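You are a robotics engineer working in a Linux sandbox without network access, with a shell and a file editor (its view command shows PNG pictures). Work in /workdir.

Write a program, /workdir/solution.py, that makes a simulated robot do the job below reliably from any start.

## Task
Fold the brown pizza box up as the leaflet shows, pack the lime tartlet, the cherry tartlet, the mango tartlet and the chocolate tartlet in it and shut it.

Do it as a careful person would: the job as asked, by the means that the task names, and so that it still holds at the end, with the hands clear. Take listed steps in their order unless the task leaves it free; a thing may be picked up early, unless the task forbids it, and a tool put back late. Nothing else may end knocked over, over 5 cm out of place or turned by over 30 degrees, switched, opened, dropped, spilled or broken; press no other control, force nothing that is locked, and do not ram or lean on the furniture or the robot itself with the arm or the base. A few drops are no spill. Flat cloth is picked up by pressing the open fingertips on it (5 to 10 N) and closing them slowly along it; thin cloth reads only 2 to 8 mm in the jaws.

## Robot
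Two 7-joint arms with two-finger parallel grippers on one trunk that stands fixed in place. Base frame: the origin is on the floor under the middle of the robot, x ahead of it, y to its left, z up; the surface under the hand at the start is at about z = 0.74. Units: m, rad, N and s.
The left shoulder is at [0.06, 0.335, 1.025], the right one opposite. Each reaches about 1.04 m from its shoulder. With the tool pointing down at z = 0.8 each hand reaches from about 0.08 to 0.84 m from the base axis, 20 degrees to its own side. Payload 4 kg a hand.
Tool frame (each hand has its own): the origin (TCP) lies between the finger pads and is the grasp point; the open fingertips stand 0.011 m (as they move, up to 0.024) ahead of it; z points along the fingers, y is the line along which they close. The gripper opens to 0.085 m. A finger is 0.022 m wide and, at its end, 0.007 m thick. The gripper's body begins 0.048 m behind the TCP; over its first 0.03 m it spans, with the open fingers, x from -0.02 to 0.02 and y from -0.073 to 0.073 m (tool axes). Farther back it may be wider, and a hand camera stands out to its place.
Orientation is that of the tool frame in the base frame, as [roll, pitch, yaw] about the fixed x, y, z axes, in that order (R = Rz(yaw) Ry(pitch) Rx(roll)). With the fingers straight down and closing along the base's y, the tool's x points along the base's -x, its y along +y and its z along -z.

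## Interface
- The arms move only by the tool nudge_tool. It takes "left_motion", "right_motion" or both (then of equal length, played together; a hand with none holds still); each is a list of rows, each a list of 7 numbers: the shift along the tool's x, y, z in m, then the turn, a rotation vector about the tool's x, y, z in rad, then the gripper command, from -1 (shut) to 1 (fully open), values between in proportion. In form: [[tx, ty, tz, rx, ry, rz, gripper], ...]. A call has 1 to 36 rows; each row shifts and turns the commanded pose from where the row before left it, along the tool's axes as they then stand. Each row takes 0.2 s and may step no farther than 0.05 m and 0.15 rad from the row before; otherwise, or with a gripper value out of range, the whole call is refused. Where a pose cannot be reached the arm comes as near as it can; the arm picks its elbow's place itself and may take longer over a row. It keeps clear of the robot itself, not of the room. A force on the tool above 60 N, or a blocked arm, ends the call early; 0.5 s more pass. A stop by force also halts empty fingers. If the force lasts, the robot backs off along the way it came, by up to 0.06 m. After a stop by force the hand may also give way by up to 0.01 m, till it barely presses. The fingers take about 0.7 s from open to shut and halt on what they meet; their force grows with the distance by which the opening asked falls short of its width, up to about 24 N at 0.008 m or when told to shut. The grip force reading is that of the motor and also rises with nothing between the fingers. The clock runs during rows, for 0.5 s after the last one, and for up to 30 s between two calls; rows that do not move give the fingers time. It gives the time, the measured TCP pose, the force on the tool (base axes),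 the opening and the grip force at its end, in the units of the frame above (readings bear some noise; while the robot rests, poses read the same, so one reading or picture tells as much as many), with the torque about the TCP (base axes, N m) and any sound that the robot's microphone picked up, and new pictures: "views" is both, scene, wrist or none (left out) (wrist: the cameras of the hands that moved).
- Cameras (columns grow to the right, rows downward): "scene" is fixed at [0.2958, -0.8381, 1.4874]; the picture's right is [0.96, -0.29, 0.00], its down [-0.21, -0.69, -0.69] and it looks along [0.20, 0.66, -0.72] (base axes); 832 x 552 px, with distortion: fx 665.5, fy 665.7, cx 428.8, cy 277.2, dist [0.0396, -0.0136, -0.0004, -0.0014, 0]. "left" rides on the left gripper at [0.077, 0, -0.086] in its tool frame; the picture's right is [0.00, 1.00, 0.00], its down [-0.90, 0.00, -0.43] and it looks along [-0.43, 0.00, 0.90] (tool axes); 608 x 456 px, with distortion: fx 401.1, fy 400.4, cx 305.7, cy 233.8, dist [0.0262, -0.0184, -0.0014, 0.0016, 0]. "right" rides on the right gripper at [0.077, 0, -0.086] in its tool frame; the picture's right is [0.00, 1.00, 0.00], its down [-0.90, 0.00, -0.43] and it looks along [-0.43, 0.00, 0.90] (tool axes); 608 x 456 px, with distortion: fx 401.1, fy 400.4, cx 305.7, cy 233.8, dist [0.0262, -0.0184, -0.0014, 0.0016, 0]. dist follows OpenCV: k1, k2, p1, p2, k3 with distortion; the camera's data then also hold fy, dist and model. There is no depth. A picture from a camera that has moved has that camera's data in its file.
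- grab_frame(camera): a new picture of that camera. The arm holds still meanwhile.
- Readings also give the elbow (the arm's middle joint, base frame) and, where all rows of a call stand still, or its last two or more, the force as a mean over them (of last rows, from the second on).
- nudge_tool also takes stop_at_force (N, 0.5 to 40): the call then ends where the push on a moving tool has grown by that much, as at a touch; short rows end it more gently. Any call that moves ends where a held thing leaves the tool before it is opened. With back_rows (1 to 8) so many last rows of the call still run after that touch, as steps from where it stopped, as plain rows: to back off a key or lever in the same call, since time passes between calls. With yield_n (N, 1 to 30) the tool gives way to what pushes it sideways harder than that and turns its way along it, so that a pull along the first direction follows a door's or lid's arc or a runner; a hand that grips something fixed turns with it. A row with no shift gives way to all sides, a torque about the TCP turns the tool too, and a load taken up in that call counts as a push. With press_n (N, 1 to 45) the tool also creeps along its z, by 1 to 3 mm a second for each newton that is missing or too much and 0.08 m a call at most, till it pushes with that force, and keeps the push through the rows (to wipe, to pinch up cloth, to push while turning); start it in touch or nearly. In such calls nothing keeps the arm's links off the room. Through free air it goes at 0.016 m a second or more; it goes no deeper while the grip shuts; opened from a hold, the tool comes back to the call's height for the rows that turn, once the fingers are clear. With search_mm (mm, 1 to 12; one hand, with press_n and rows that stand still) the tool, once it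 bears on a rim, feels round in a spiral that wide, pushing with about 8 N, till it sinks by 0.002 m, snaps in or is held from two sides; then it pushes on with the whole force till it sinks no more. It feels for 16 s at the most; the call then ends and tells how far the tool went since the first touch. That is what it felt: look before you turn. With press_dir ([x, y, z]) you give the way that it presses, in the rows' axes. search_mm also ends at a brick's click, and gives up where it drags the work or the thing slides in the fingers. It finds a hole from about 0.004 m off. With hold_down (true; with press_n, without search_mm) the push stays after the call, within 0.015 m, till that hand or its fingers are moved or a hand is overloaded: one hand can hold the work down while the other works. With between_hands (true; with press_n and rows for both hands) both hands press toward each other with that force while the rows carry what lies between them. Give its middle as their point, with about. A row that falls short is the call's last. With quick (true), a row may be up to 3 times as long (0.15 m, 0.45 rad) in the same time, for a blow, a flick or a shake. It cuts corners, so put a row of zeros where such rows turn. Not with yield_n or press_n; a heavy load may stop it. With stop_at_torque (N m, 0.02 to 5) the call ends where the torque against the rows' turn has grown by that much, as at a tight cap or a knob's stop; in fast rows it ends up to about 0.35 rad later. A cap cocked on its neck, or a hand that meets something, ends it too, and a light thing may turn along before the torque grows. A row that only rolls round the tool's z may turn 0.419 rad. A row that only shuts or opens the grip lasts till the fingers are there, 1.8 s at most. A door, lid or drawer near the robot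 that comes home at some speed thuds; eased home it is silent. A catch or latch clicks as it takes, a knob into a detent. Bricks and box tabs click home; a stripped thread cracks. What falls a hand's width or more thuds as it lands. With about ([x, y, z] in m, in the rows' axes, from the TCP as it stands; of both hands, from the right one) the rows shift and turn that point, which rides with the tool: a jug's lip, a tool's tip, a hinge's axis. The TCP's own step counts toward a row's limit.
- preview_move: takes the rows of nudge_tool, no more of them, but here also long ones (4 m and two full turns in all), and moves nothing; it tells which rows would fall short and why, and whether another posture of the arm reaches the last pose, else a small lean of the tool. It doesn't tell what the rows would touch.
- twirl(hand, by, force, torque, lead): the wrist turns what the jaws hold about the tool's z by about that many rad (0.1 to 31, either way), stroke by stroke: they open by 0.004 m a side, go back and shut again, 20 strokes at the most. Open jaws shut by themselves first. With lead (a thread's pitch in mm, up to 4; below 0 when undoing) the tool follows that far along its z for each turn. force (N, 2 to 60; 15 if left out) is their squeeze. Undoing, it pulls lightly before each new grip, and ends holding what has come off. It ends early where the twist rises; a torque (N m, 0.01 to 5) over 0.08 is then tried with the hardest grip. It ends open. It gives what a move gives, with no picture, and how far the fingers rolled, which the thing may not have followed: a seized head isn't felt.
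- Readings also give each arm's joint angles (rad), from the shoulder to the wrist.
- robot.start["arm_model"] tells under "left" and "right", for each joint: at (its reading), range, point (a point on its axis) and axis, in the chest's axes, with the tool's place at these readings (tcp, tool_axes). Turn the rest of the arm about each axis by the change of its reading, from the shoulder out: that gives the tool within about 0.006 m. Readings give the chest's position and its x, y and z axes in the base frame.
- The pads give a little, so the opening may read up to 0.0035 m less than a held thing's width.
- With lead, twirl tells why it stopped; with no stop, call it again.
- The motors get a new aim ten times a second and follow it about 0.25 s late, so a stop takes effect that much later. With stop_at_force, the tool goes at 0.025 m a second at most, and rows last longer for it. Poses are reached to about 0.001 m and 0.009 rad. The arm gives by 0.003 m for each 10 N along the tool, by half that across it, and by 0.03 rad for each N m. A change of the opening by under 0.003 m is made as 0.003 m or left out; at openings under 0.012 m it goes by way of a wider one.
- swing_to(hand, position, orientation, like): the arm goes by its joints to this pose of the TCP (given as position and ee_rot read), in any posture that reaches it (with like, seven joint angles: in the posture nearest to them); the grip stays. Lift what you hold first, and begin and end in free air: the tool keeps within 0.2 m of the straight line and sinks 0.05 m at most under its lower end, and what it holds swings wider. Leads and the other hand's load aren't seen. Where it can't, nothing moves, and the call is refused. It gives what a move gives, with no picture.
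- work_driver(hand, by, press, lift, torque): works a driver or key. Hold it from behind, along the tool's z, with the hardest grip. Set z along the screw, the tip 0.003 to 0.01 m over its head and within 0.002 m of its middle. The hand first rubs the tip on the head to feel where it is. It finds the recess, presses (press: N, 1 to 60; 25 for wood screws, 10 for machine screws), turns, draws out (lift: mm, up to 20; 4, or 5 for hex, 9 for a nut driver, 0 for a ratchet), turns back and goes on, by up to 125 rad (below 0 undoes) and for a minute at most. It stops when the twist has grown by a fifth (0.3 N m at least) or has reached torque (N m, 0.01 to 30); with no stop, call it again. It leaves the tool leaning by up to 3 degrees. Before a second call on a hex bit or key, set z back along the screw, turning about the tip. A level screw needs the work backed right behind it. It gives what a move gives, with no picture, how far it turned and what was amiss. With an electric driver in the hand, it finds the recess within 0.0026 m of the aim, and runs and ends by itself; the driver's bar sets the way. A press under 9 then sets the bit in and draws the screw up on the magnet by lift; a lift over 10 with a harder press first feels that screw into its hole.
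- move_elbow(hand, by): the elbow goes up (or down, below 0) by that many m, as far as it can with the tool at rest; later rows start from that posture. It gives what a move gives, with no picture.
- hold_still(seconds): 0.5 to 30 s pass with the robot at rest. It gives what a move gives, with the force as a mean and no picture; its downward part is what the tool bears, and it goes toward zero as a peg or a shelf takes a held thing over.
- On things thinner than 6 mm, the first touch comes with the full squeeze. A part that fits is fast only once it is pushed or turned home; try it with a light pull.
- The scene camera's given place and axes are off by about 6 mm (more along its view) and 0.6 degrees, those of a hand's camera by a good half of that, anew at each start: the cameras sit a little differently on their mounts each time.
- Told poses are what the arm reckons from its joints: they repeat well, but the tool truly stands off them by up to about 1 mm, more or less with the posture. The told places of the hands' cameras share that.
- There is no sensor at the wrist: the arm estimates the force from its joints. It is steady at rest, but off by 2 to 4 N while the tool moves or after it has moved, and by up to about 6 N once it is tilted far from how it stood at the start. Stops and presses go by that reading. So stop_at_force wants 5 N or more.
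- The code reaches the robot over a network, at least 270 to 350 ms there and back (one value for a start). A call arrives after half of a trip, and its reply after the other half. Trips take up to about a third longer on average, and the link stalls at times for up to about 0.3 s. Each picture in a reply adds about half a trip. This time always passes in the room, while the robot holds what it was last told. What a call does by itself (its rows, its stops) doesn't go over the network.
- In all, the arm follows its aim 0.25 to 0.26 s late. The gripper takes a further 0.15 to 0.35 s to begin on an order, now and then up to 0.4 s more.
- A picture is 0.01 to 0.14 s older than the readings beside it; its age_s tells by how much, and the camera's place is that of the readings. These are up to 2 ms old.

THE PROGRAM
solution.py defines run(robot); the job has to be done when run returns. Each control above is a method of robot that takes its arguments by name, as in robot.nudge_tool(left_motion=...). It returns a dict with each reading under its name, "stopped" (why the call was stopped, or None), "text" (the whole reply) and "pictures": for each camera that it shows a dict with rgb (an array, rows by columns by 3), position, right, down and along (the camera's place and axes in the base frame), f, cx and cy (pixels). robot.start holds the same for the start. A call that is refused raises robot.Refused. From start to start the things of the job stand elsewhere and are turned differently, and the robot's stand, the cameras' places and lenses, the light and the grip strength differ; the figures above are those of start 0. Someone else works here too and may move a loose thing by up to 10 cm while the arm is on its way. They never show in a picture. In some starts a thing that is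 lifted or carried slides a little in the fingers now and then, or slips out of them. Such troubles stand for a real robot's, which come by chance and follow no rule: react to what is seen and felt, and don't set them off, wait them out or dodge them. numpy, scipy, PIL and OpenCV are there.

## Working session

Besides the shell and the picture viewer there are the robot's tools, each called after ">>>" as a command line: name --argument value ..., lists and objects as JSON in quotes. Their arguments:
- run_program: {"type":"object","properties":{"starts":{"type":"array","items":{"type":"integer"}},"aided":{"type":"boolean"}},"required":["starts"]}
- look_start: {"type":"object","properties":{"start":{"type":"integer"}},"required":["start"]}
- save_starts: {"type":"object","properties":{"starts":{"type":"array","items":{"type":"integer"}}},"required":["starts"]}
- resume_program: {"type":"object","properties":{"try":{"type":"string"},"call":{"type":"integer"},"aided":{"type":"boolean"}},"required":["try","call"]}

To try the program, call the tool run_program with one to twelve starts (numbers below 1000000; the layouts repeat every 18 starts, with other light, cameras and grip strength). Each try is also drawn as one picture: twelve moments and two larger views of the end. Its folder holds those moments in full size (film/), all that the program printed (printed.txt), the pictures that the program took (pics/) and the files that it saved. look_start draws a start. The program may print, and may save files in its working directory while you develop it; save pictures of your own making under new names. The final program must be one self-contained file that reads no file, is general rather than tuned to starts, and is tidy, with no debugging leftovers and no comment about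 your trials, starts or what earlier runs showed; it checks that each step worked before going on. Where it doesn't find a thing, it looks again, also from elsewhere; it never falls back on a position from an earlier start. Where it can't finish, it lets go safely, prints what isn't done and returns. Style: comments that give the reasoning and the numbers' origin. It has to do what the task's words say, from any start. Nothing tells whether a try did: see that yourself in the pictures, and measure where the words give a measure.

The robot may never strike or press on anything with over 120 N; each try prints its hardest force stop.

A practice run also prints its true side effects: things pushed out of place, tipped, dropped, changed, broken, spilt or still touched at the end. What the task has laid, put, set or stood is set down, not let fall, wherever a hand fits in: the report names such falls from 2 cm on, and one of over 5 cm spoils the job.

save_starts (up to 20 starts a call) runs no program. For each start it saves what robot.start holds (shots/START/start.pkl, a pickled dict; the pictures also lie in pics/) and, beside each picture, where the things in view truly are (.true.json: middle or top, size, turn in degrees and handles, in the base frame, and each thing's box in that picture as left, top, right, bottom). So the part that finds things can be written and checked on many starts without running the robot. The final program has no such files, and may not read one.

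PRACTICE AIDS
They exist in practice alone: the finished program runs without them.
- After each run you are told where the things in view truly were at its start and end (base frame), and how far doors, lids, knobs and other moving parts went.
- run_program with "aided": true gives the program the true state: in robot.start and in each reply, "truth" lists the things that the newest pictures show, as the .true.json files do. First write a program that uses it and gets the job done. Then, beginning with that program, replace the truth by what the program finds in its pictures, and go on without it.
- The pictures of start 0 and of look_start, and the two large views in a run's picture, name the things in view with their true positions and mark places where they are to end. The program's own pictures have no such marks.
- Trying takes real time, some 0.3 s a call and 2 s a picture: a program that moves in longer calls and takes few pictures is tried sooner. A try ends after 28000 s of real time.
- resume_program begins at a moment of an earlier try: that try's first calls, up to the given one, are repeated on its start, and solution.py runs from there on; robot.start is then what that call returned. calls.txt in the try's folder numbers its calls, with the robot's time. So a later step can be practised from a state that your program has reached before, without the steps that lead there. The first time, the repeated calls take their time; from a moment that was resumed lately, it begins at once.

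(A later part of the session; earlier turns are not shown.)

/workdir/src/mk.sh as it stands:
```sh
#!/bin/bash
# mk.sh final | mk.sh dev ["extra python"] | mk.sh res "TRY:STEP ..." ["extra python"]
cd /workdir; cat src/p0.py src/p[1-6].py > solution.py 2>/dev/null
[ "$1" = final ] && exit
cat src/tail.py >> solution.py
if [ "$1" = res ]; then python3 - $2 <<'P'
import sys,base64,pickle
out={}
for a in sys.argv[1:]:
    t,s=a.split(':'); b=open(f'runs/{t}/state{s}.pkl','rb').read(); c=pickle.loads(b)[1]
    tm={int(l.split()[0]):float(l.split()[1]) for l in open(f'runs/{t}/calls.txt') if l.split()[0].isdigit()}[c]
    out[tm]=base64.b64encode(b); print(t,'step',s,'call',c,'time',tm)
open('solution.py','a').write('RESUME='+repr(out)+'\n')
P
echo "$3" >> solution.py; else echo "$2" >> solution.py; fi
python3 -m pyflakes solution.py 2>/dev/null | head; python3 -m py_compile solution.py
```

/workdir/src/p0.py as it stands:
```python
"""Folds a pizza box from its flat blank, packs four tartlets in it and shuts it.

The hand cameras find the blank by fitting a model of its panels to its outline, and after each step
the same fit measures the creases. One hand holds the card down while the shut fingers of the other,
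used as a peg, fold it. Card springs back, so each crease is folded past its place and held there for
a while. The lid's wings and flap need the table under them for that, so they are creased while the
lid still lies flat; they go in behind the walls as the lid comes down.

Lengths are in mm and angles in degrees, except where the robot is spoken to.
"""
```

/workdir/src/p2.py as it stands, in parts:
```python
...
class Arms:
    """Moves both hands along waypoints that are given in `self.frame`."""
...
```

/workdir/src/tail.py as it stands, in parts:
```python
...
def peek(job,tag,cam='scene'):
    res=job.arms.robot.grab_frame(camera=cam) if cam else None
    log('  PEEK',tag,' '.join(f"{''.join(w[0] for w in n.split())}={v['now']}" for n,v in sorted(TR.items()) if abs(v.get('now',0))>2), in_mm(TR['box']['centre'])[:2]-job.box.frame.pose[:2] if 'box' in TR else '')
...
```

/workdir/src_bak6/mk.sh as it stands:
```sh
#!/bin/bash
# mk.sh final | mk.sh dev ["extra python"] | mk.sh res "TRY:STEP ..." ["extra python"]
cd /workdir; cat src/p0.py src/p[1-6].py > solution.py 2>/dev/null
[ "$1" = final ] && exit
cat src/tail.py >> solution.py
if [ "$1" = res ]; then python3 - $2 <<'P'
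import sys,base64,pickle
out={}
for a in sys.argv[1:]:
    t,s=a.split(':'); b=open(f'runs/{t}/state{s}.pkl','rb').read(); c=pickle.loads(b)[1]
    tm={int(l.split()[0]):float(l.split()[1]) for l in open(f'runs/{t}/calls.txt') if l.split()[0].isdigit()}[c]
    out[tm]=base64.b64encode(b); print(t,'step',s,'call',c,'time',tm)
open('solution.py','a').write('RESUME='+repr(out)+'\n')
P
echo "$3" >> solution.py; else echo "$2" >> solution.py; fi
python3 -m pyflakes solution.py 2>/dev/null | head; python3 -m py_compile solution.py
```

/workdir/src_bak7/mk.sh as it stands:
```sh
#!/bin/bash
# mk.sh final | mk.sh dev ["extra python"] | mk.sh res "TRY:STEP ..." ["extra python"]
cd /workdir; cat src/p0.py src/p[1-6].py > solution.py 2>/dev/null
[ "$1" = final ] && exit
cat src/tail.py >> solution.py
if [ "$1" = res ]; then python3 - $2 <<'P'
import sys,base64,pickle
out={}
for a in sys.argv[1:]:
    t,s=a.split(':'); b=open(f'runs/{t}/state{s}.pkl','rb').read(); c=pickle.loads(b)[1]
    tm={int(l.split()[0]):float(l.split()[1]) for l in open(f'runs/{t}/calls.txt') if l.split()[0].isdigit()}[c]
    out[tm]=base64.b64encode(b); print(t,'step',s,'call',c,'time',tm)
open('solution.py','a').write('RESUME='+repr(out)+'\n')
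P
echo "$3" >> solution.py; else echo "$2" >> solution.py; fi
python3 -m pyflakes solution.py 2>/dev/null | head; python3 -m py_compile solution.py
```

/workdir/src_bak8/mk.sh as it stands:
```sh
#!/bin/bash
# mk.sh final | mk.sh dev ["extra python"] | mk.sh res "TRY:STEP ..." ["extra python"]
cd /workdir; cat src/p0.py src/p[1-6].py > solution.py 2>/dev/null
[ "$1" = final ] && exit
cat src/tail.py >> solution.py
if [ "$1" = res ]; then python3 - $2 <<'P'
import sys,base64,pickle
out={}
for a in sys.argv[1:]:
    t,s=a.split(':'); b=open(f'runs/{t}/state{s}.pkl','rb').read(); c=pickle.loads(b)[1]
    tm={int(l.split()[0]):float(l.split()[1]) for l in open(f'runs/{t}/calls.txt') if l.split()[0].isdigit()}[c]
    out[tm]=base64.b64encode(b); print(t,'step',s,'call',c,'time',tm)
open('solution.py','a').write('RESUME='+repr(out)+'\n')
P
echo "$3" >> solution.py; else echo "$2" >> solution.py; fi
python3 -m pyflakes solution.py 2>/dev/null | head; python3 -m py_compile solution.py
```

```bash
cd /workdir; cut -c1-230 runs/075_start32/log.txt | sed -n '5,20p;48,125p'
```

```text
[2]   refine 1.00 [633.4 -61.7  30.5] {}
[3] 14s shoot<look_out:725 l[600.6 330.  349.9] F[-0.3 -1.1  0.4] r[ 599.4 -329.6  350.6] F[-1.4 -0.7  0.7]
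[3] END 0 14s box[633.4 -61.7  30.5]
[3] TABLE 419.0 {'lime': array([490., 383.,   0.]), 'cherry': array([ 665.4, -346. ,    0. ]), 'mango': array([736.2, 327.8,   0. ]), 'chocolate': array([ 811.8, -336.2,    0. ])} {'left': array([-2.4, -2.7, -3.4, -4.7,  9.4, -2.1
[3] STEP 1 slide the blank into reach
[4] 20s slide_box<place_blank:1007 l[666.6 138.5 100.5] F[-1.3 -1.1  0.9] r[ 625.3 -255.8   98.8] F[-2.6 -2.3 -1.9]
[5] 28s slide_box<place_blank:1008 l[649.1  95.    0. ] F[-3.2 -2.6 -4.9] r[ 476.8 -239.4    0.3] F[-4.4  0.4 -5.9]
[6] 33s slide_box<place_blank:1008 l[648.1  76.9  70.3] F[-1.  -1.1  1.2] r[ 422.3 -235.1   70.9] F[-0.8  0.7 -1. ]
[7] 36s shoot<shoot_box:725 l[523.6 187.  230.3] F[-1.5  0.4  2.1] r[ 525.3 -137.3  229.4] F[-1.9  0.3 -1.6]
[7]   refine 0.98 [527.7 -74.5   0.6] {}
[7]   LOOK box[527.7 -74.5   0.6] bias0.0 | 
[7] END 1 36s box[527.7 -74.5   0.6]
[7] STEP 2 fold the near side
[8] 41s approach<start_fold:1039 l[-152.6  113.9  119.5] F[-0.5 -1.5 -1. ] r[  39.6 -115.5  119.8] F[-1.2  0.  -1. ]
[9] 43s approach<start_fold:1040 l[-151.8   -0.9    7.8] F[-0.9 -1.5 -1.4] r[40.4  0.3 11.9] F[-0.9 -0.5 -1.8]
[10] 45s start_fold<crease:1112 l[-150.7    0.    -1.6] F[-1.1 -0.9 -0.8] r[38.9  0.3  3.5] F[ -5.5   0.1 -34.6]
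[34] 127s push_up<crease:1096 l[-41.2  -0.2   6.2] F[  8.4  -1.3 -35.3] r[74.9 -0.2 20.3] F[-12.6  -0.6  -9.3]
[35] 136s crease<crease_across:1130 l[-41.2  -0.2   6.2] F[  8.4  -1.3 -35.3] r[74.  -0.2 19. ] F[-11.6  -0.7  -8. ]
[36] 139s crease<crease_across:1131 l[-41.   -0.2   6.2] F[  8.   -1.2 -35. ] r[115.5  -0.4  33.7] F[-0.6 -1.6 -1.4]
[37] 142s leave<crease:1050 l[-40.2 115.3 110.2] F[ 0.3  2.1 -2.4] r[ 115.4 -115.9  110.3] F[-0.7 -0.5 -2.1]
[38] 145s shoot<shoot_box:725 l[525.2 187.6 230.3] F[-1.  -0.8  1.2] r[ 529.7 -137.   231.1] F[-1.5 -0.3 -2.1]
[38]   refine 0.86 [526.2 -75.1   0.6] {'far side': np.float64(88.2)}
[38]   LOOK box[526.2 -75.1   0.6] far side=88.2/None bias0.0 | 
[38] END 3 145s box[526.2 -75.1   0.6] far side=88.2/None
[38] STEP 4 fold the front ears
[39] 150s approach<fold_ears:1039 l[  1.1 124.7 119.8] F[0.  0.8 1.2] r[  -0.5 -129.9  120.5] F[-3.   0.2 -1. ]
[40] 153s approach<fold_ears:1040 l[  0.5 124.2   3. ] F[ -0.3   0.2 -12. ] r[  -0.3 -130.6  100.4] F[-0.3  0.  -1.6]
[41] 159s fold_ears<<lambda>:1171 l[  3.4 131.5   3.1] F[ -1.3  -8.5 -14.2] r[-62.1 -82.    8.7] F[ 4.6 13.6 -2.1]
[42] 164s fold_ears<<lambda>:1173 l[  3.5 131.5   3.1] F[ -1.4  -8.3 -14. ] r[-62.3 -81.5   8.7] F[ 4.9 12.8 -1.9]
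[43] 167s fold_ears<<lambda>:1177 l[  2.9 129.1   3. ] F[ -1.8  -6.2 -13.7] r[ -46.9 -120.6   80. ] F[ 0.3 -0.4 -0.7]
[44] 173s fold_ears<<lambda>:1171 l[  2.8 128.6   3. ] F[ -1.9  -5.4 -12.9] r[ 59.8 -73.    9.2] F[-0.5 -0.5 -1.4]
[45] 178s fold_ears<<lambda>:1173 l[  2.7 128.4   3. ] F[ -1.6  -5.1 -13.2] r[ 60.4 -73.5   9.4] F[-1.   0.  -1.4]
[46] 181s fold_ears<<lambda>:1177 l[  2.7 128.3   3. ] F[ -1.5  -5.1 -13.3] r[  46.6 -120.8   79.7] F[-0.5 -1.6 -1.5]
[47] 184s leave<fold_ears:1050 l[  3.1 128.  110.1] F[-0.7  0.5  1.2] r[  46.3 -120.9  110.4] F[-1.4 -1.7 -2.7]
[48] 187s shoot<shoot_box:725 l[522.6 187.1 230.1] F[-0.5 -0.1 -0.5] r[ 526.7 -136.8  231.2] F[-0.5 -0.1  0.1]
[48]   refine 0.95 [525.  -56.3  -2.5] {'near front ear': np.float64(24.3), 'far front ear': np.float64(73.8), 'near side': np.float64(85.2), 'far side': np.float64(83.5)}
[48]   LOOK box[525.  -56.3  -2.5] near front ear=24.3/None far front ear=73.8/None near side=85.2/None far side=83.5/None bias0.0 | 
[48]   trouble: an ear still stands out
[49] 190s withdraw<attempt:246 l[-13. 243. 230.] F[-0.4 -0.2 -0.1] r[  5.4 -80.4 231.1] F[-0.5 -0.1  0.1]
[50] 192s shoot<shoot_box:725 l[537.  205.6 229.3] F[-0.6 -0.4 -0.1] r[ 522.8 -118.   229.6] F[-0.5 -0.7 -0.9]
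[50]   refine 0.99 [525.  -56.5  -2.5] {'near front ear': np.float64(53.4), 'far front ear': np.float64(73.6)}
[50]   LOOK box[525.  -56.5  -2.5] near front ear=53.4/None far front ear=73.6/None bias0.0 | 
[51] 197s approach<fold_ears:1039 l[  1.  124.2 120.6] F[0.2 0.  1.8] r[  -0.4 -130.3  120.4] F[-2.1 -0.9 -0.8]
[52] 199s approach<fold_ears:1040 l[  0.3 124.2   3.3] F[ -0.2   1.5 -12.7] r[  -0.5 -130.5   99.9] F[-0.7 -1.2 -1.6]
[53] 206s fold_ears<<lambda>:1171 l[  0.3 124.2   3.3] F[ -0.1   1.5 -12.9] r[-60.5 -73.5   9.2] F[-1.8  0.1 -1.2]
[54] 210s fold_ears<<lambda>:1173 l[  0.3 124.3   3.3] F[  0.    1.5 -13. ] r[-60.4 -73.3   9.4] F[-1.9 -0.3 -1.6]
[55] 214s fold_ears<<lambda>:1177 l[  0.3 124.3   3.3] F[  0.1   1.4 -13.1] r[ -47.3 -120.5   79. ] F[-0.5 -1.3  0. ]
[56] 216s leave<fold_ears:1050 l[  0.4 124.2 110.4] F[-1.5  1.1  1.3] r[ -47.7 -120.3  109.8] F[ 0.3 -0.4  0. ]
[57] 220s shoot<shoot_box:725 l[535.4 205.1 230. ] F[-2.   0.9  0.6] r[ 522.3 -117.5  229.4] F[-2.1 -1.   0.3]
[57]   refine 0.99 [524.8 -57.1  -2.4] {'near front ear': np.float64(83.6), 'far front ear': np.float64(77.6), 'near side': np.float64(82.5), 'far side': np.float64(83.4)}
[57]   LOOK box[524.8 -57.1  -2.4] near front ear=83.6/None far front ear=77.6/None near side=82.5/None far side=83.4/None bias0.0 | 
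[57] END 4 220s box[524.8 -57.1  -2.4] near front ear=83.6/None far front ear=77.6/None
[57] STEP 5 fold the back ears
[58] 225s approach<fold_ears:1039 l[  0.4 129.8 119.8] F[-0.2 -2.6  0.4] r[   0.5 -125.   120.4] F[-1.6 -0.3 -0.6]
[59] 227s approach<fold_ears:1040 l[  0.2 130.   99.7] F[-0.2 -1.3 -0.3] r[  -0.9 -125.2    3. ] F[  0.7   0.  -15.7]
[60] 234s fold_ears<<lambda>:1171 l[-60.1  72.3   9.2] F[-1.5 -3.7  0.6] r[  -0.9 -125.2    3. ] F[  0.7   0.1 -15.8]
[61] 238s fold_ears<<lambda>:1173 l[-59.9  72.2   9.4] F[-1.9 -3.3  0.4] r[  -0.9 -125.2    3. ] F[  0.6   0.1 -15.8]
[62] 242s fold_ears<<lambda>:1177 l[-46.9 119.9  79.4] F[ 0.3 -2.1  0.8] r[  -0.9 -125.2    3. ] F[  0.6   0.1 -15.9]
[63] 248s fold_ears<<lambda>:1171 l[60.2 72.6  8.8] F[ 1.9 -1.5  0.2] r[  -0.9 -125.2    3. ] F[  0.6   0.  -15.7]
[64] 253s fold_ears<<lambda>:1173 l[60.3 73.   8.9] F[ 2.  -1.4  0.2] r[  -0.9 -125.2    3. ] F[  0.5   0.1 -15.7]
[65] 256s fold_ears<<lambda>:1177 l[ 46.9 120.6  78.6] F[-0.4 -0.4 -0.2] r[  -0.9 -125.2    3. ] F[  0.4   0.  -15.4]
[66] 258s leave<fold_ears:1050 l[ 47.1 120.5 109.5] F[-1.1 -2.   0.9] r[  -1.5 -125.7  109.8] F[-0.6  1.2 -1.1]
[67] 262s shoot<shoot_box:725 l[536.1 204.7 229.7] F[ 0.6 -1.3  0. ] r[ 521.3 -118.6  230.4] F[-1.4 -0.7 -0.2]
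[67]   refine 0.99 [524.9 -56.7  -2.6] {'near back ear': np.float64(83.0), 'far back ear': np.float64(83.0), 'near side': np.float64(83.1), 'far side': np.float64(85.5)}
[67]   LOOK box[524.9 -56.7  -2.6] near back ear=83.0/None far back ear=83.0/None near side=83.1/None far side=85.5/None bias0.0 | 
[67] END 5 262s box[524.9 -56.7  -2.6] near back ear=83.0/None far back ear=83.0/None
[67] STEP 6 lock the front wall
[68] 267s approach<start_fold:1039 l[  0.4  79.7 120. ] F[1.3 0.8 1.1] r[  -0.3 -206.   120.8] F[-1.  -0.8 -0.9]
[69] 269s approach<start_fold:1040 l[ 0.1 79.3 13.3] F[0.7 0.9 0.2] r[  -0.2 -206.4    7.6] F[-0.4 -0.5 -0.4]
[70] 271s start_fold<fold_front:1112 l[ 0.6 80.   3.4] F[ -1.9  -2.7 -31.6] r[  -1.  -205.     0.1] F[-1.4  0.9 -5.3]
[71] 274s bite<start_fold:1066 l[ 0.5 80.   3.3] F[ -2.   -2.8 -31.9] r[  -0.9 -198.3    0. ] F[-1.8 11.5 -3.6]
[72] 276s bite<start_fold:1073 l[ 0.4 79.5  3.3] F[ -1.6  -3.5 -32.3] r[  -1.3 -198.5    2.3] F[-2.2 12.2 -1.1]
[73] 278s bite<start_fold:1078 l[ 0.4 79.6  3.3] F[ -1.6  -3.3 -32.2] r[  -0.9 -203.1    1.2] F[-1.8 -0.1 -1.3]
[74] 281s bite<start_fold:1066 l[ 0.3 79.6  3.3] F[ -1.6  -3.6 -32.1] r[  -0.9 -198.2   -0.1] F[-0.5 11.9 -4.5]
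[75] 288s bite<start_fold:1073 l[-0.1 79.2  3.1] F[ -0.9  -5.1 -33. ] r[  -1.  -185.7   43.4] F[-0.3  7.9 -2.4]
[76] 290s bite<start_fold:1078 l[-0.1 79.2  3.1] F[ -0.8  -5.  -33.2] r[  -1.  -202.1   15.1] F[-1.  -0.6  0.1]
[77] 297s push_up<fold_front:1096 l[-0.1 79.1  3.1] F[ -0.8  -4.9 -32.9] r[ -0.7 -97.8  82.2] F[-0.5  2.6 -0.8]
[78] 300s fold_front<attempt:1198 l[-0.1 79.1  3.1] F[ -0.6  -5.3 -34.6] r[ -0.9 -69.4  61. ] F[ 0.5  3.4 -6.1]
[79] 302s fold_front<attempt:1199 l[-0.1 79.1  3. ] F[  0.   -3.  -35.6] r[ -0.2 -49.7  45.2] F[  0.3   4.8 -13.1]
[80] 304s fold_front<attempt:1207 l[-0.  79.   3.1] F[ -1.4  -1.4 -33.9] r[ -2.4 -53.8  19.3] F[-1.5 -1.5 -1.6]
[81] 306s fold_front<attempt:1209 l[-0.1 79.   3. ] F[ -0.2   2.5 -43.1] r[ -0.3 -66.5   7. ] F[-2.5  0.8 -0.8]
[82] 308s fold_front<attempt:1210 l[-0.  79.1  2.9] F[  0.1   9.1 -46.2] r[  0.3 -86.9   4.3] F[-0.3  0.3 -0.8]
[83] 311s fold_front<attempt:1211 l[-0.  79.3  2.9] F[  0.   14.8 -47. ] r[   0.3 -102.     6. ] F[-1.6 -5.2 -3.6]
[83]   trouble: the front wall has slipped from under the finger
[84] 313s withdraw<attempt:246 l[  0.7 155.5 129.9] F[0.4 1.1 2.6] r[  1.  -84.8 129.7] F[-0.9 -0.9 -1. ]
[85] 317s shoot<shoot_box:725 l[537.6 204.5 229.1] F[ 0.3 -0.3  1.2] r[ 522.6 -118.1  229.5] F[-1.1 -1.   0.2]
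[85]   refine 0.88 [525.4 -55.3  -2.4] {'front': np.float64(74.0)}
[85]   LOOK box[525.4 -55.3  -2.4] front=74.0/None bias0.0 | 
[86] 323s approach<start_fold:1039 l[  1.   82.4 120.5] F[0.8 0.4 1.8] r[   0.  -147.5  120.4] F[ 0.  -0.4 -1.2]
[87] 324s approach<start_fold:1040 l[-0.4 79.3 13.5] F[ 0.5  1.1 -0.5] r[  -0.1 -144.4   96.9] F[-1.4  0.2  0.2]
[88] 326s start_fold<fold_front:1110 l[-0.1 79.5  3.5] F[ -2.4  -1.6 -29.8] r[  -0.4 -144.4   97.3] F[-1.4  0.1  0.2]
[89] 330s push_up<fold_front:1096 l[-0.2 79.4  3.4] F[ -2.5  -1.4 -30.1] r[ -1.3 -97.4  83.1] F[-2.2 -1.5  0.2]
[90] 332s fold_front<attempt:1198 l[-0.2 79.3  3.4] F[ -1.9  -2.1 -32.2] r[ -1.9 -68.1  59.1] F[-1.   0.3 -0.8]
[91] 335s fold_front<attempt:1199 l[-0.1 79.4  3.4] F[ -0.9   0.1 -33.9] r[ -1.5 -47.6  37.9] F[-0.7 -1.1 -0.5]
```

View /workdir/runs/075_start46/film.png

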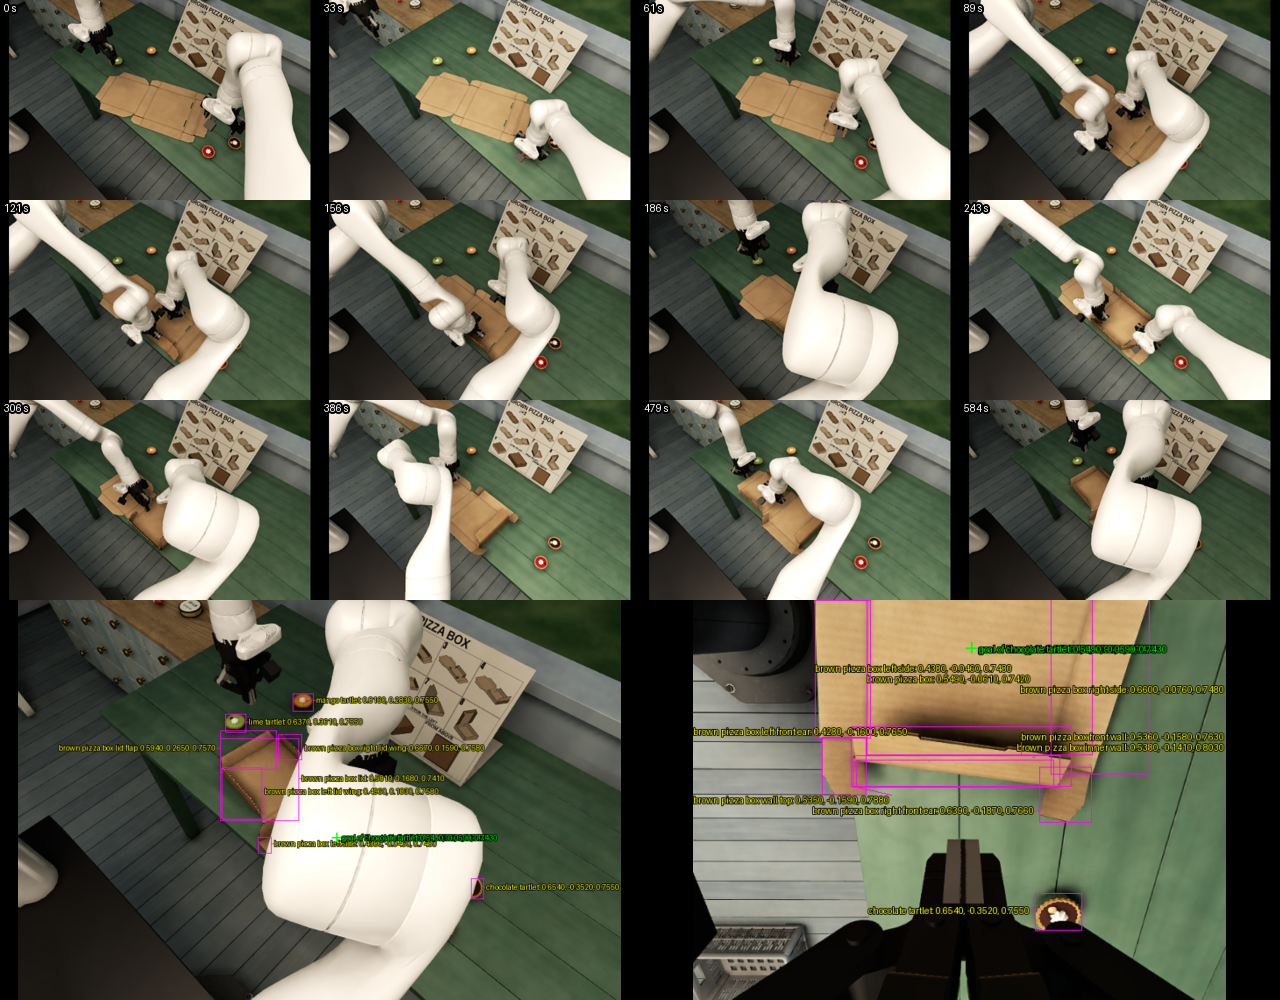

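```bash
cd /workdir; for d in runs/075_* runs/072_* runs/07[0-4]_*; do [ -f $d/log.txt ] || continue; echo "$d $(grep 'END 2' $d/log.txt | sed 's/.*box//' | cut -c1-45) | $(grep 'END 3' $d/log.txt | sed 's/.*far/far/' | cut -c1-14) | $(awk '/STEP 4/{f=1} f&&/fold_ears<<lambda>/{n++; if(n==1||n==4){sub(/.* r\[/,"r["); printf "%s ", $0}} /STEP 5/{exit}' $d/log.txt) | $(grep 'END 4' $d/log.txt | sed 's/.*box//; s/ front ear//g; s/\/None//g')"; done | sort -u
```

```text
runs/070_start1  |  |  | 
runs/070_start11  |  |  | 
runs/070_start13  |  |  | 
runs/070_start7  |  |  | 
runs/071_start0 [506.   71.3   0.2] err[ 1.  -1.7] yaw0.0 nea | far side=86.1/ | r[  0.1 125.4   3. ] F[  0.4  -3.  -13.4] r[  0.1 125.4   3. ] F[  0.3  -2.7 -13.2]  | [503.7  71.5   0.1] err[ 0.7 -1.5] yaw0.0 near=81.8/84.1 far=81.6/83.6
runs/071_start1 [502.6 -95.    0.4] err[-0.4  1. ] yaw0.0 nea | far side=85.8/ | r[-60.7 -74.1   9.4] F[-0.6  0.7  0.6] r[ 59.6 -73.    9.7] F[ 0.7  1.3 -0.7]  | [500.  -94.8   0.3] err[0.  1.2] yaw0.0 near=81.1/83.7 far=81.3/83.3
runs/071_start11 [553.6  73.2  -0.2] err[ 1.6 -1.8] yaw0.0 nea | far side=86.8/ | r[ -0.7 124.6   3. ] F[  2.6  -0.  -14.7] r[ -0.6 124.6   3. ] F[  2.6   0.1 -14.7]  | [551.8  73.2  -0.4] err[ 0.8 -0.8] yaw0.0 near=81.0/83.4 far=83.6/85.0
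runs/071_start3 [ 525.8 -104.4    0.2] err[-1.2  0.6] yaw0.0  | far side=86.5/ | r[-60.7 -73.4   9. ] F[-2.9  0.2 -1. ] r[ 59.8 -73.    9.1] F[ 1.5  1.6 -0.5]  | [ 523.  -104.5    0.2] err[-2.   1.5] yaw0.0 near=79.1/85.4 far=80.0/82.6
runs/072_start20 [483.9 -73.5  -0.1] near side=86.1/None | far side=86.5/ | r[-60.3 -73.    9.3] F[-1.5  0.6 -1.4] r[ 59.9 -72.3   8.9] F[-0.8  1.8 -1.5]  | [481.6 -73.5  -0.1] near=76.5 far=80.2
runs/072_start22 [ 536.2 -105.4    0.6] near side=86.7/None | far side=85.6/ | r[-60.  -72.7   9. ] F[-1.6  0.8 -0.8] r[ 60.6 -73.2   9.5] F[ 0.8  1.1 -1.3]  | [ 534.7 -105.9    0.6] near=80.6 far=81.8
runs/072_start23 [533.3 -75.2  -0.2] near side=86.0/None | far side=87.9/ | r[-60.5 -73.    9.5] F[-1.2  0.7 -0.8] r[ 60.8 -73.    8.7] F[3.7 0.4 0. ]  | [532.  -75.2  -0.1] near=78.0 far=81.0
runs/072_start24 [ 537.2 -106.3    0.2] near side=86.4/None | far side=86.1/ | r[-60.2 -74.5   9. ] F[-0.1  1.2  0.7] r[ 60.6 -73.5   9.5] F[1.2 1.2 0.2]  | [ 536.  -106.5    0.3] near=77.6 far=82.7
runs/072_start26 [ 539.5 -105.1   -1.3] near side=86.8/None | far side=87.2/ | r[-60.1 -73.4   9.2] F[-0.3  0.8 -0.5] r[ 60.7 -73.4   9.4] F[ 0.1 -0.6  0.1]  | [ 538.3 -104.9   -1.3] near=79.5 far=80.8
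runs/072_start27 [529.9 -72.8  -0.4] near side=86.4/None | far side=86.3/ | r[-60.7 -73.    9.2] F[-1.2  1.5 -2.1] r[ 59.9 -72.8   8.8] F[ 1.   1.8 -1.3]  | [528.6 -73.   -0.5] near=79.0 far=81.3
runs/072_start28 [624.1 -72.9   1.5] near side=86.1/None | far side=-0.1/ |  | 
runs/072_start30 [528.  -73.3  -0.9] near side=85.1/None | far side=86.8/ | r[-61.3 -73.3   9.3] F[-1.6 -0.7  0.4] r[ 60.2 -72.9   9.4] F[1.1 1.5 0.4]  | [526.  -73.3  -0.9] near=74.8 far=78.6
runs/075_start31 [548.4 -73.6  -0.3] near side=85.3/None | far side=86.9/ | r[-61.2 -72.4   9.9] F[-1.1  0.3 -0.2] r[ 60.2 -73.1   9.4] F[-0.1  1.3 -0.4]  | [547.  -73.9  -0.2] near=77.6 far=80.1
runs/075_start32 [528.4 -75.    0.7] near side=84.8/None | far side=88.2/ | r[-62.1 -82.    8.7] F[ 4.6 13.6 -2.1] r[ 59.8 -73.    9.2] F[-0.5 -0.5 -1.4]  | [524.8 -57.1  -2.4] near=83.6 far=77.6
runs/075_start33 [580.8 -76.4   0.1] near side=86.3/None | far side=87.1/ | r[-60.9 -73.9   9.5] F[-0.2  1.  -0.7] r[ 60.6 -73.5   8.7] F[-0.3  0.4  0. ]  | [579.5 -76.4   0.1] near=78.6 far=80.2
runs/075_start34 [542.6 -73.6  -1.1] near side=86.6/None | far side=87.1/ | r[-60.1 -72.9   9.2] F[-0.3  0.5  1.3] r[ 60.  -72.8   9.8] F[2.1 0.6 0.8]  | [541.2 -73.4  -1. ] near=76.5 far=74.2
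runs/075_start35 [526.7 -73.1  -0.6] near side=86.8/None | far side=86.4/ | r[-60.8 -72.5   8.7] F[ 0.3  1.8 -0.5] r[ 60.2 -73.2   9.4] F[1.7 1.4 0.2]  | [524.9 -72.6  -0.6] near=77.2 far=76.9
runs/075_start45 [528.6 -75.   -0.2] near side=85.9/None | far side=87.5/ | r[-60.7 -73.4   8.8] F[-0.5  0.3  1.5] r[ 60.2 -72.3   9.1] F[ 3.6  0.8 -1.3]  | [526.6 -75.1  -0.2] near=78.1 far=79.4
runs/075_start46 [527.9 -73.5   0.5] near side=85.8/None | far side=86.7/ | r[-62.5 -81.4   9.5] F[ 2.8 13.7 -2.9] r[ 59.6 -73.6   9.5] F[ 1.3  0.4 -2. ]  | [525.  -53.1  -2.4] near=66.0 far=70.1
runs/075_start48 [534.1 -72.3   0.1] near side=86.2/None | far side=87.6/ | r[-60.1 -73.4   9.3] F[-2.3  1.4 -0.9] r[ 60.1 -74.    9.3] F[1.8 1.4 0.2]  | [532.7 -72.7   0. ] near=78.4 far=78.3
```

```bash
cd /workdir; for s in 31 35 45 33; do echo == $s; awk '/STEP 6/{f=1} /STEP 7/{exit} f' runs/075_start$s/log.txt | grep -E 'push_up|fold_front<att|LOOK' | sed 's/fold_front<attempt//' | cut -c1-170; done
```

```text
== 31
[68] 267s push_up<fold_front:1096 l[-0.2 79.2  2.9] F[ -0.6  -7.3 -32.9] r[ -0.5 -97.5  83.4] F[0.1 4.4 0.6]
[69] 270s :1198 l[-0.2 79.2  2.9] F[ -0.6  -6.3 -34.4] r[ -0.5 -67.8  61.9] F[-0.7  3.5 -4.2]
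[70] 272s :1199 l[-0.1 79.2  2.9] F[ -0.5  -3.9 -35. ] r[ -0.  -48.   44.6] F[ 1.2  5.6 -9.7]
[71] 274s :1207 l[-0.1 79.2  2.9] F[ -0.4  -4.1 -35.4] r[  0.4 -51.5  24.1] F[-0.5 -0.5 -4.5]
[72] 276s :1209 l[-0.2 79.2  2.8] F[  0.1   1.4 -43.7] r[  0.3 -61.7  10.6] F[-0.8 -2.4 -3.4]
[73] 278s :1210 l[-0.2 79.2  2.7] F[ -0.3   8.1 -46.7] r[ -0.2 -78.2   4.5] F[-1.8 -7.7  3.5]
[74] 281s :1211 l[-0.2 79.2  2.7] F[ -0.8  14.2 -46.8] r[ -0.4 -79.    5.8] F[ -1.2 -26.8   3.6]
[75] 285s :1219 l[-0.1 79.2  2.7] F[ -1.1   5.1 -36.3] r[ -4.3 -78.6  11.8] F[ 6.6 -8.9 -0.1]
[76] 288s :1221 l[-0.1 78.8  2.9] F[ -2.9   3.2 -32.7] r[ -1.1 -79.1   3.4] F[ -0.4 -11.2 -31.2] heard: click, click
[77] 291s :1222 l[-0.1 78.8  3. ] F[ -2.5  -3.4 -26.8] r[  0.8 -52.3  71.6] F[0.1 0.6 0.1]
[79]   LOOK box[546.9 -74.4   0. ] bias0.0 | 
== 35
[79] 295s push_up<fold_front:1096 l[ 0.2 80.8  2.9] F[ -0.5  -2.6 -33.6] r[ -0.5 -98.   82.8] F[-1.8  4.3  0.2]
[80] 298s :1198 l[ 0.1 80.8  2.9] F[ -1.4  -3.7 -35.5] r[ -0.9 -68.2  60.2] F[-1.3  3.6 -2.9]
[81] 300s :1199 l[ 0.1 80.8  2.9] F[ -0.7  -1.6 -36.3] r[ -0.1 -49.5  45.5] F[  2.9   6.5 -13.1]
[82] 302s :1207 l[ 0.1 80.8  2.9] F[ -0.4  -1.7 -36.6] r[ -0.6 -52.2  22.2] F[ 0.  -2.6 -4.3]
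[83] 304s :1209 l[ 0.2 80.8  2.8] F[  0.2   3.3 -43. ] r[  0.  -62.2   7.9] F[-0.8 -2.8 -1.1]
[84] 305s :1210 l[ 0.1 80.8  2.7] F[ -0.6  10.6 -46.9] r[ -0.4 -78.2   4. ] F[-0.4 -9.8  2.3]
[85] 308s :1211 l[-0.1 80.5  2.7] F[ -1.6  18.8 -46.5] r[ -1.2 -78.9   5.1] F[ -0.3 -27.8   4.8]
[86] 312s :1219 l[ 0.  79.8  2.7] F[ -2.8   7.1 -37.7] r[ -5.5 -79.2  10.4] F[  5.7 -11.6  -0.8]
[87] 316s :1221 l[-0.  79.5  2.9] F[ -2.8   6.2 -34.6] r[ -2.2 -79.7   2.8] F[  2.4 -10.8 -33. ] heard: click, click
[88] 319s :1222 l[-0.  79.5  3. ] F[ -3.    0.5 -28.5] r[ -0.3 -52.4  68.9] F[-0.3  0.2  1.8]
[90]   LOOK box[524.8 -75.   -0. ] bias0.0 | 
== 45
[69] 270s push_up<fold_front:1096 l[-0.1 79.8  3.4] F[ -0.9  -3.1 -33.5] r[ -1.  -97.7  83.4] F[ 1.   3.5 -1.2]
[70] 273s :1198 l[-0.1 79.8  3.4] F[  0.   -3.8 -35.7] r[ -0.9 -68.2  61. ] F[ 0.9  2.  -3.1]
[71] 275s :1199 l[-0.  79.8  3.4] F[ -1.9  -0.  -34.9] r[ -0.5 -47.8  43.9] F[ 2.9  2.9 -9.2]
[72] 277s :1207 l[-0.1 79.8  3.4] F[ -1.8  -0.1 -35.2] r[ -0.9 -52.2  23. ] F[ 2.6 -3.  -5.2]
[73] 279s :1209 l[-0.1 79.8  3.3] F[ -0.6   4.5 -43.4] r[ -1.3 -61.7   8.8] F[ 0.1 -4.3  0.2]
[74] 281s :1210 l[-0.1 79.8  3.2] F[ -1.8  11.4 -46.7] r[ -1.6 -78.2   4.9] F[-1.  -9.4  4.5]
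[75] 284s :1211 l[-0.2 79.6  3.1] F[ -1.   16.9 -47.1] r[ -1.8 -79.1   5.4] F[  1.3 -27.4   4.7]
[76] 288s :1219 l[ 0.  79.2  3.3] F[ -2.2   6.1 -38.3] r[ -5.7 -79.3  11.1] F[  7.  -11.4  -0.7]
[77] 291s :1221 l[ 0.3 78.9  3.5] F[ -3.6   5.4 -34.2] r[ -2.6 -79.4   3.6] F[  3.2 -13.6 -33.5] heard: click, click
[78] 295s :1222 l[ 0.3 78.8  3.6] F[ -3.6  -0.1 -27.5] r[  0.1 -53.   69.6] F[-0.2 -1.6  1.2]
[80]   LOOK box[525.9 -76.4   0.1] bias0.0 | 
== 33
[83] 320s push_up<fold_front:1096 l[-0.3 78.7  3.2] F[ -2.2  -3.1 -32.1] r[ -1.1 -97.5  82.4] F[-1.   3.8 -0.5]
[84] 323s :1198 l[-0.3 78.6  3.2] F[ -2.3  -2.  -34.8] r[ -1.8 -67.9  59.3] F[-0.9  3.4 -4.4]
[85] 325s :1199 l[-0.2 78.7  3.2] F[ -2.8   1.6 -33.4] r[ -0.6 -50.2  45.7] F[  2.9   5.6 -15.9]
[86] 327s :1207 l[-0.2 78.7  3.2] F[ -2.5   1.7 -33.7] r[ -1.2 -52.3  21.1] F[-0.8 -0.8 -4.6]
[87] 329s :1209 l[-0.4 78.7  3.1] F[ -1.3   5.  -43.5] r[ -1.9 -63.    6. ] F[ 0.2 -2.2 -1.2]
[88] 331s :1210 l[-0.3 78.8  3.1] F[ -0.6  12.7 -46.2] r[ -1.4 -75.7   4.7] F[  1.6 -11.6  -0.7]
[89] 334s :1211 l[-0.3 78.6  3.1] F[ -1.8  18.2 -46.4] r[ -1.4 -79.3   5. ] F[ -0.7 -29.1   2.8]
[90] 338s :1219 l[ 0.1 78.3  3.1] F[ -2.9   8.8 -35.3] r[ -5.2 -78.8   9.8] F[  6.4 -12.6  -0.6]
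[91] 342s :1221 l[ 0.2 77.9  3.2] F[ -4.8   7.5 -32. ] r[ -2.3 -79.4   4. ] F[  3.  -11.5 -35.4] heard: click, click
[92] 344s :1222 l[ 0.3 77.6  3.2] F[ -3.4   0.8 -27.3] r[  0.3 -53.6  70.4] F[0.  0.3 0.2]
[94]   LOOK box[580.4 -77.4   0.8] bias0.0 | 
```

```bash
cd /workdir; ls runs/075_start32/pics | tr '\n' ' '; grep -n 'shoot<' runs/075_start32/log.txt | cut -c1-30 | tr '\n' ' '; cat dev/mont.py; src/mk.sh res "075_start46:4" "
def EXP(job,first):
    arms=job.arms; hold=holding((0,125),0.3*Y,-15*Z)
    job.approach({job.rear: hold[0]+hold[1], job.front:[Way(vec(0,-130,100),-Z,-X,0)]})
    start=around_ear(-1,-1,-42)
    peek(job,'start')
    arms.move({job.front:[Way(start.tip+70*Z),start]})
    for aa in ([-30,-20,-10,0],[10,20],[30,40],[50,60],[70,80],[90,100],[110,120],[130,140,146]):
        arms.move({job.front:[around_ear(-1,-1,a) for a in aa]}); peek(job,str(aa))
"
```

```text
000_left.json 000_left.png 000_right.json 000_right.png 000_scene.json 000_scene.png 001_left.json 001_left.png 001_right.json 001_right.png 002_left.json 002_left.png 002_right.json 002_right.png 004_left.json 004_left.png 004_right.json 004_right.png 010_left.json 010_left.png 010_right.json 010_right.png 034_left.json 034_left.png 034_right.json 034_right.png 055_left.json 055_left.png 055_right.json 055_right.png 069_left.json 069_left.png 069_right.json 069_right.png 071_left.json 071_left.png 071_right.json 071_right.png 080_left.json 080_left.png 080_right.json 080_right.png 093_left.json 093_left.png 093_right.json 093_right.png 114_left.json 114_left.png 114_right.json 114_right.png 128_left.json 128_left.png 128_right.json 128_right.png 142_left.json 142_left.png 142_right.json 142_right.png 2:[1] 2s shoot<survey:725 l[41 3:[2] 10s shoot<shoot_box:725  6:[3] 14s shoot<look_out:725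 l 13:[7] 36s shoot<shoot_box:725 33:[23] 92s shoot<shoot_box:72 52:[38] 145s shoot<shoot_box:7 66:[48] 187s shoot<shoot_box:7 71:[50] 192s shoot<shoot_box:7 80:[57] 220s shoot<shoot_box:7 94:[67] 262s shoot<shoot_box:7 117:[85] 317s shoot<shoot_box: 132:[97] 350s shoot<shoot_box: 147:[109] 382s shoot<shoot_box import sys,glob
from PIL import Image, ImageDraw
# usage: mont.py out cols scale files...
out,cols,sc=sys.argv[1],int(sys.argv[2]),float(sys.argv[3]); fs=sys.argv[4:]
ims=[Image.open(f).convert('RGB') for f in fs]
W=int(max(i.width for i in ims)*sc);H=int(max(i.height for i in ims)*sc)
im=Image.new('RGB',(W*cols,H*((len(fs)+cols-1)//cols)))
for i,(f,a) in enumerate(zip(fs,ims)):
    a=a.resize((int(a.width*sc),int(a.height*sc)),Image.LANCZOS); ImageDraw.Draw(a).text((3,3),f.split('/')[-1],fill=(255,255,0))
    im.paste(a,((i%cols)*W,(i//cols)*H))
im.save(out)
075_start46 step 4 call 53 time 186.2
```

>>> resume_program --try "075_start46" --call 53 --aided true

```text
start 46: the program ran to its end; ended at 211 s after 20 calls; force stops 0; side effects: pie box back is still touched; pie box left front ear is still touched; picture: runs/076_start46/film.png
truly, at the start (base frame, m): brown pizza box middle [0.609, -0.036, 0.741], turned 21.0 degrees; lime tartlet middle [0.637, 0.361, 0.755], turned 104.0 degrees; brown pizza box inside top [0.608, -0.035, 0.743], turned 21.0 degrees; cherry tartlet middle [0.55, -0.292, 0.755], turned -65.0 degrees; mango tartlet middle [0.816, 0.283, 0.755], turned -19.0 degrees; chocolate tartlet middle [0.654, -0.352, 0.755], turned 143.0 degrees; brown pizza box lid middle [0.526, 0.18, 0.741], turned to 0.0 degrees (shut 90.0, open 0.0); brown pizza box lid flap middle [0.488, 0.281, 0.741], turned to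 0.0 degrees (shut 90.0, open 0.0); brown pizza box left front ear middle [0.546, -0.189, 0.741], turned to 0.0 degrees (shut 90.0, open 0.0); brown pizza box left lid wing middle [0.428, 0.145, 0.741], turned to 0.0 degrees (shut 90.0, open 0.0); brown pizza box right lid wing middle [0.622, 0.219, 0.741], turned to 0.0 degrees (shut 90.0, open 0.0); brown pizza box inner wall middle [0.669, -0.193, 0.741], turned to 0.0 degrees (shut 90.0, open 0.0); brown pizza box wall top middle [0.66, -0.17, 0.741], turned to 0.0 degrees (shut 90.0, open 0.0); brown pizza box front wall middle [0.651, -0.147, 0.741], turned to -0.0 degrees (shut 90.0, open 0.0); brown pizza box back wall middle [0.567, 0.074, 0.741], turned to -0.0 degrees (shut 90.0, open 0.0); brown pizza box left back ear middle [0.461, 0.033, 0.741], turned to 0.0 degrees (shut 90.0, open 0.0)
truly, at the end (base frame, m): brown pizza box middle [0.527, -0.074, 0.741], turned 1.0 degrees; lime tartlet middle [0.637, 0.361, 0.755], turned 104.0 degrees; cherry tartlet middle [0.548, -0.354, 0.755], turned -64.0 degrees; mango tartlet middle [0.816, 0.283, 0.755], turned -19.0 degrees; brown pizza box left front ear middle [0.449, -0.146, 0.764], turned to 147.3 degrees (shut 90.0, open 0.0); brown pizza box back wall middle [0.526, 0.044, 0.741], turned to -0.0 degrees (shut 90.0, open 0.0); brown pizza box left side middle [0.434, -0.075, 0.763], turned to 85.7 degrees (shut 90.0, open 0.0); brown pizza box front wall middle [0.528, -0.193, 0.742], turned to 0.0 degrees (shut 90.0, open 0.0); brown pizza box left back ear middle [0.428, 0.042, 0.762], turned to -12.9 degrees (shut 90.0, open 0.0); brown pizza box wall top middle [0.529, -0.218, 0.742], turned to -0.0 degrees (shut 90.0, open 0.0); brown pizza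 box lid middle [0.525, 0.157, 0.742], turned to 0.2 degrees (shut 90.0, open 0.0); brown pizza box inner wall middle [0.529, -0.242, 0.742], turned to -0.0 degrees (shut 90.0, open 0.0); brown pizza box left lid wing middle [0.421, 0.159, 0.742], turned to 0.0 degrees (shut 90.0, open 0.0); brown pizza box right lid wing middle [0.629, 0.161, 0.742], turned to 0.0 degrees (shut 90.0, open 0.0); brown pizza box lid flap middle [0.524, 0.265, 0.742], turned to -0.0 degrees (shut 90.0, open 0.0); box leaflet middle [0.974, 0.007, 0.873], turned -92.0 degrees
truly, parts that move: brown pizza box lid turns from 90 (shut) to 0 (open) degrees: 0 at the start, -0.1 to 0.2 on the way, 0.2 at the end; brown pizza box lid flap turns from 90 (shut) to 0 (open) degrees: 0 at the start, 0 to 0 on the way, -0 at the end; brown pizza box left front ear turns from 90 (shut) to 0 (open) degrees: 0 at the start, -27.9 to 147.7 on the way, 147.3 at the end; brown pizza box left lid wing turns from 90 (shut) to 0 (open) degrees: 0 at the start, 0 to 0 on the way, 0 at the end; brown pizza box right lid wing turns from 90 (shut) to 0 (open) degrees: 0 at the start, 0 to 0 on the way, 0 at the end; brown pizza box inner wall turns from 90 (shut) to 0 (open) degrees: 0 at the start, 0 to 0 on the way, -0 at the end; brown pizza box wall top turns from 90 (shut) to 0 (open) degrees: 0 at the start, 0 to 0 on the way, -0 at the end; brown pizza box front wall turns from 90 (shut) to 0 (open) degrees: -0 at the start, -0 to -0 on the way, 0 at the end
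```

```bash
cd /workdir; cut -c1-200 runs/076_start46/log.txt; python3 dev/mont.py /tmp/m.png 2 1 runs/075_start32/pics/055_right.png runs/075_start32/pics/069_right.png runs/075_start32/pics/093_right.png runs/075_start32/pics/114_right.png
```

```text
[54] 191s approach<EXP:1039 l[  0.5 124.6 119.9] F[0.5 1.6 0.4] r[  -0.9 -130.2  120.2] F[ 0.8 -0.9 -0.4]
[55] 193s approach<EXP:1040 l[ -0.5 125.1   3.2] F[  0.2   2.  -11.9] r[  -0.2 -130.   101. ] F[ 1.1 -0.2 -1.3]
[56]   PEEK start lbe=-12.9 lfe=-12.8 rbe=-13.1 rfe=-13.0 [ 1.4 -1.7]
[57] 196s EXP<run:1493 l[ -0.5 125.1   3.2] F[  0.2   1.9 -12.2] r[-129.5 -110.3    9.6] F[ 1.2 -1.  -0.7]
[58] 198s EXP<run:1495 l[ -0.5 125.1   3.2] F[ -0.3   1.6 -12.2] r[-106.2 -129.4    9.9] F[ 1.5 -1.1  1.2]
[59]   PEEK [-30, -20, -10, 0] lbe=-12.9 lfe=-2.7 ls=86.9 rbe=-13.0 [ 1.4 -1.7]
[60] 200s EXP<run:1495 l[ -0.5 125.1   3.2] F[  0.1   1.6 -12.1] r[ -93.3 -137.     9.7] F[ 2.1 -0.5  0.4]
[61]   PEEK [10, 20] lbe=-12.9 lfe=15.4 ls=88.0 rbe=-13.0 [ 1.4 -1.7]
[62] 201s EXP<run:1495 l[ -0.5 125.1   3.2] F[ -0.1   1.9 -11.8] r[ -82.4 -131.     9.5] F[ 1.9  1.2 -1.7]
[63]   PEEK [30, 40] lbe=-12.9 lfe=34.4 ls=90.4 rbe=-13.0 [ 1.4 -1.7]
[64] 203s EXP<run:1495 l[ -0.5 125.1   3.2] F[  0.2   2.  -12.2] r[ -73.5 -122.1    9.8] F[ 2.2  2.7 -0.1]
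[65]   PEEK [50, 60] lbe=-12.9 lfe=60.1 ls=90.8 rbe=-13.0 [ 1.4 -1.7]
[66] 205s EXP<run:1495 l[ -0.5 125.1   3.2] F[  0.2   1.6 -12.5] r[ -65.5 -110.4   10.1] F[1.8 0.8 0.6]
[67]   PEEK [70, 80] lbe=-12.9 lfe=88.1 ls=91.1 rbe=-13.0 [ 1.4 -0.7]
[68] 206s EXP<run:1495 l[ -0.5 125.1   3.2] F[  0.2   1.5 -12.2] r[-50.3 -96.9   9.9] F[ 1.8  0.5 -1.4]
[69]   PEEK [90, 100] lbe=-12.9 lfe=110.0 ls=90.9 rbe=-13.0 [ 1.4 -0.7]
[70] 208s EXP<run:1495 l[ -0.5 125.1   3.2] F[ -0.2   1.7 -12. ] r[-50.4 -85.7  10. ] F[ 1.1  0.8 -0.4]
[71]   PEEK [110, 120] lbe=-12.9 lfe=124.9 ls=89.1 rbe=-13.0 [ 1.4 -0.7]
[72] 210s EXP<run:1495 l[ -0.5 125.1   3.1] F[ -0.1   1.5 -11.9] r[-61.1 -73.6   9.7] F[-0.4  0.7  0.1]
[73]   PEEK [130, 140, 146] lbe=-12.9 lfe=147.4 ls=85.7 [ 1.4 -0.7]
```

View /tmp/m.png

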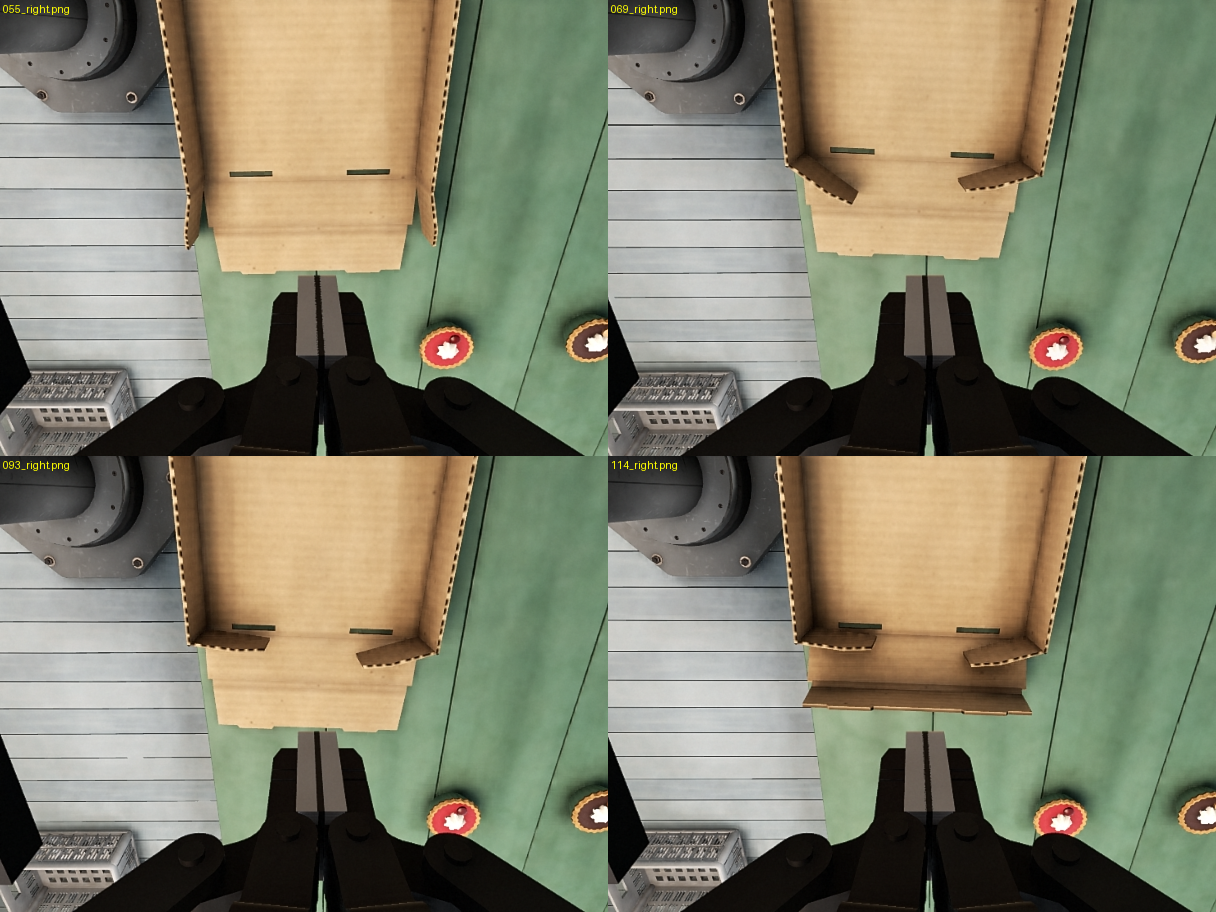

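```bash
cd /workdir; for s in 31 33 34 35 45 48 32 46; do grep -A0 'LOOK.*back ear' runs/075_start$s/log.txt | sed 's/.*near side/near side/' ; done; cat >> src/tail.py <<'E'
def fine(*fns):
    "one waypoint of the first hand at a time, with a peek after each"
    _move=Arms.move
    def move(self,paths,step=30,**o):
        f=sys._getframe(1)
        if f.f_code.co_name not in fns or o: return _move(self,paths,step,**o)
        h=list(paths)[0]; w=paths[h]; k=1 if len(w)<5 else 3 if len(w)<10 else 8
        for i in range(0,len(w),k): _move(self,{**({g:p for g,p in paths.items()} if i==0 else {}),h:w[i:i+k]},step); peek(self.robot.job,f'L{f.f_back.f_lineno}.{i}','scene')
    Arms.move=move
E
src/mk.sh res "075_start32:6" "STOP=7; TRIES=1; fine('roll','push_up')"
```

```text
near side=84.1/None far side=84.4/None bias0.0 | 
near side=84.6/None far side=84.2/None bias0.0 | 
near side=84.9/None far side=85.5/None bias0.0 | 
near side=84.9/None far side=83.7/None bias0.0 | 
near side=84.4/None far side=84.9/None bias0.0 | 
near side=84.8/None far side=84.5/None bias0.0 | 
near side=83.1/None far side=85.5/None bias0.0 | 
near side=84.0/None far side=83.5/None bias0.0 | 
075_start32 step 6 call 67 time 261.7
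```

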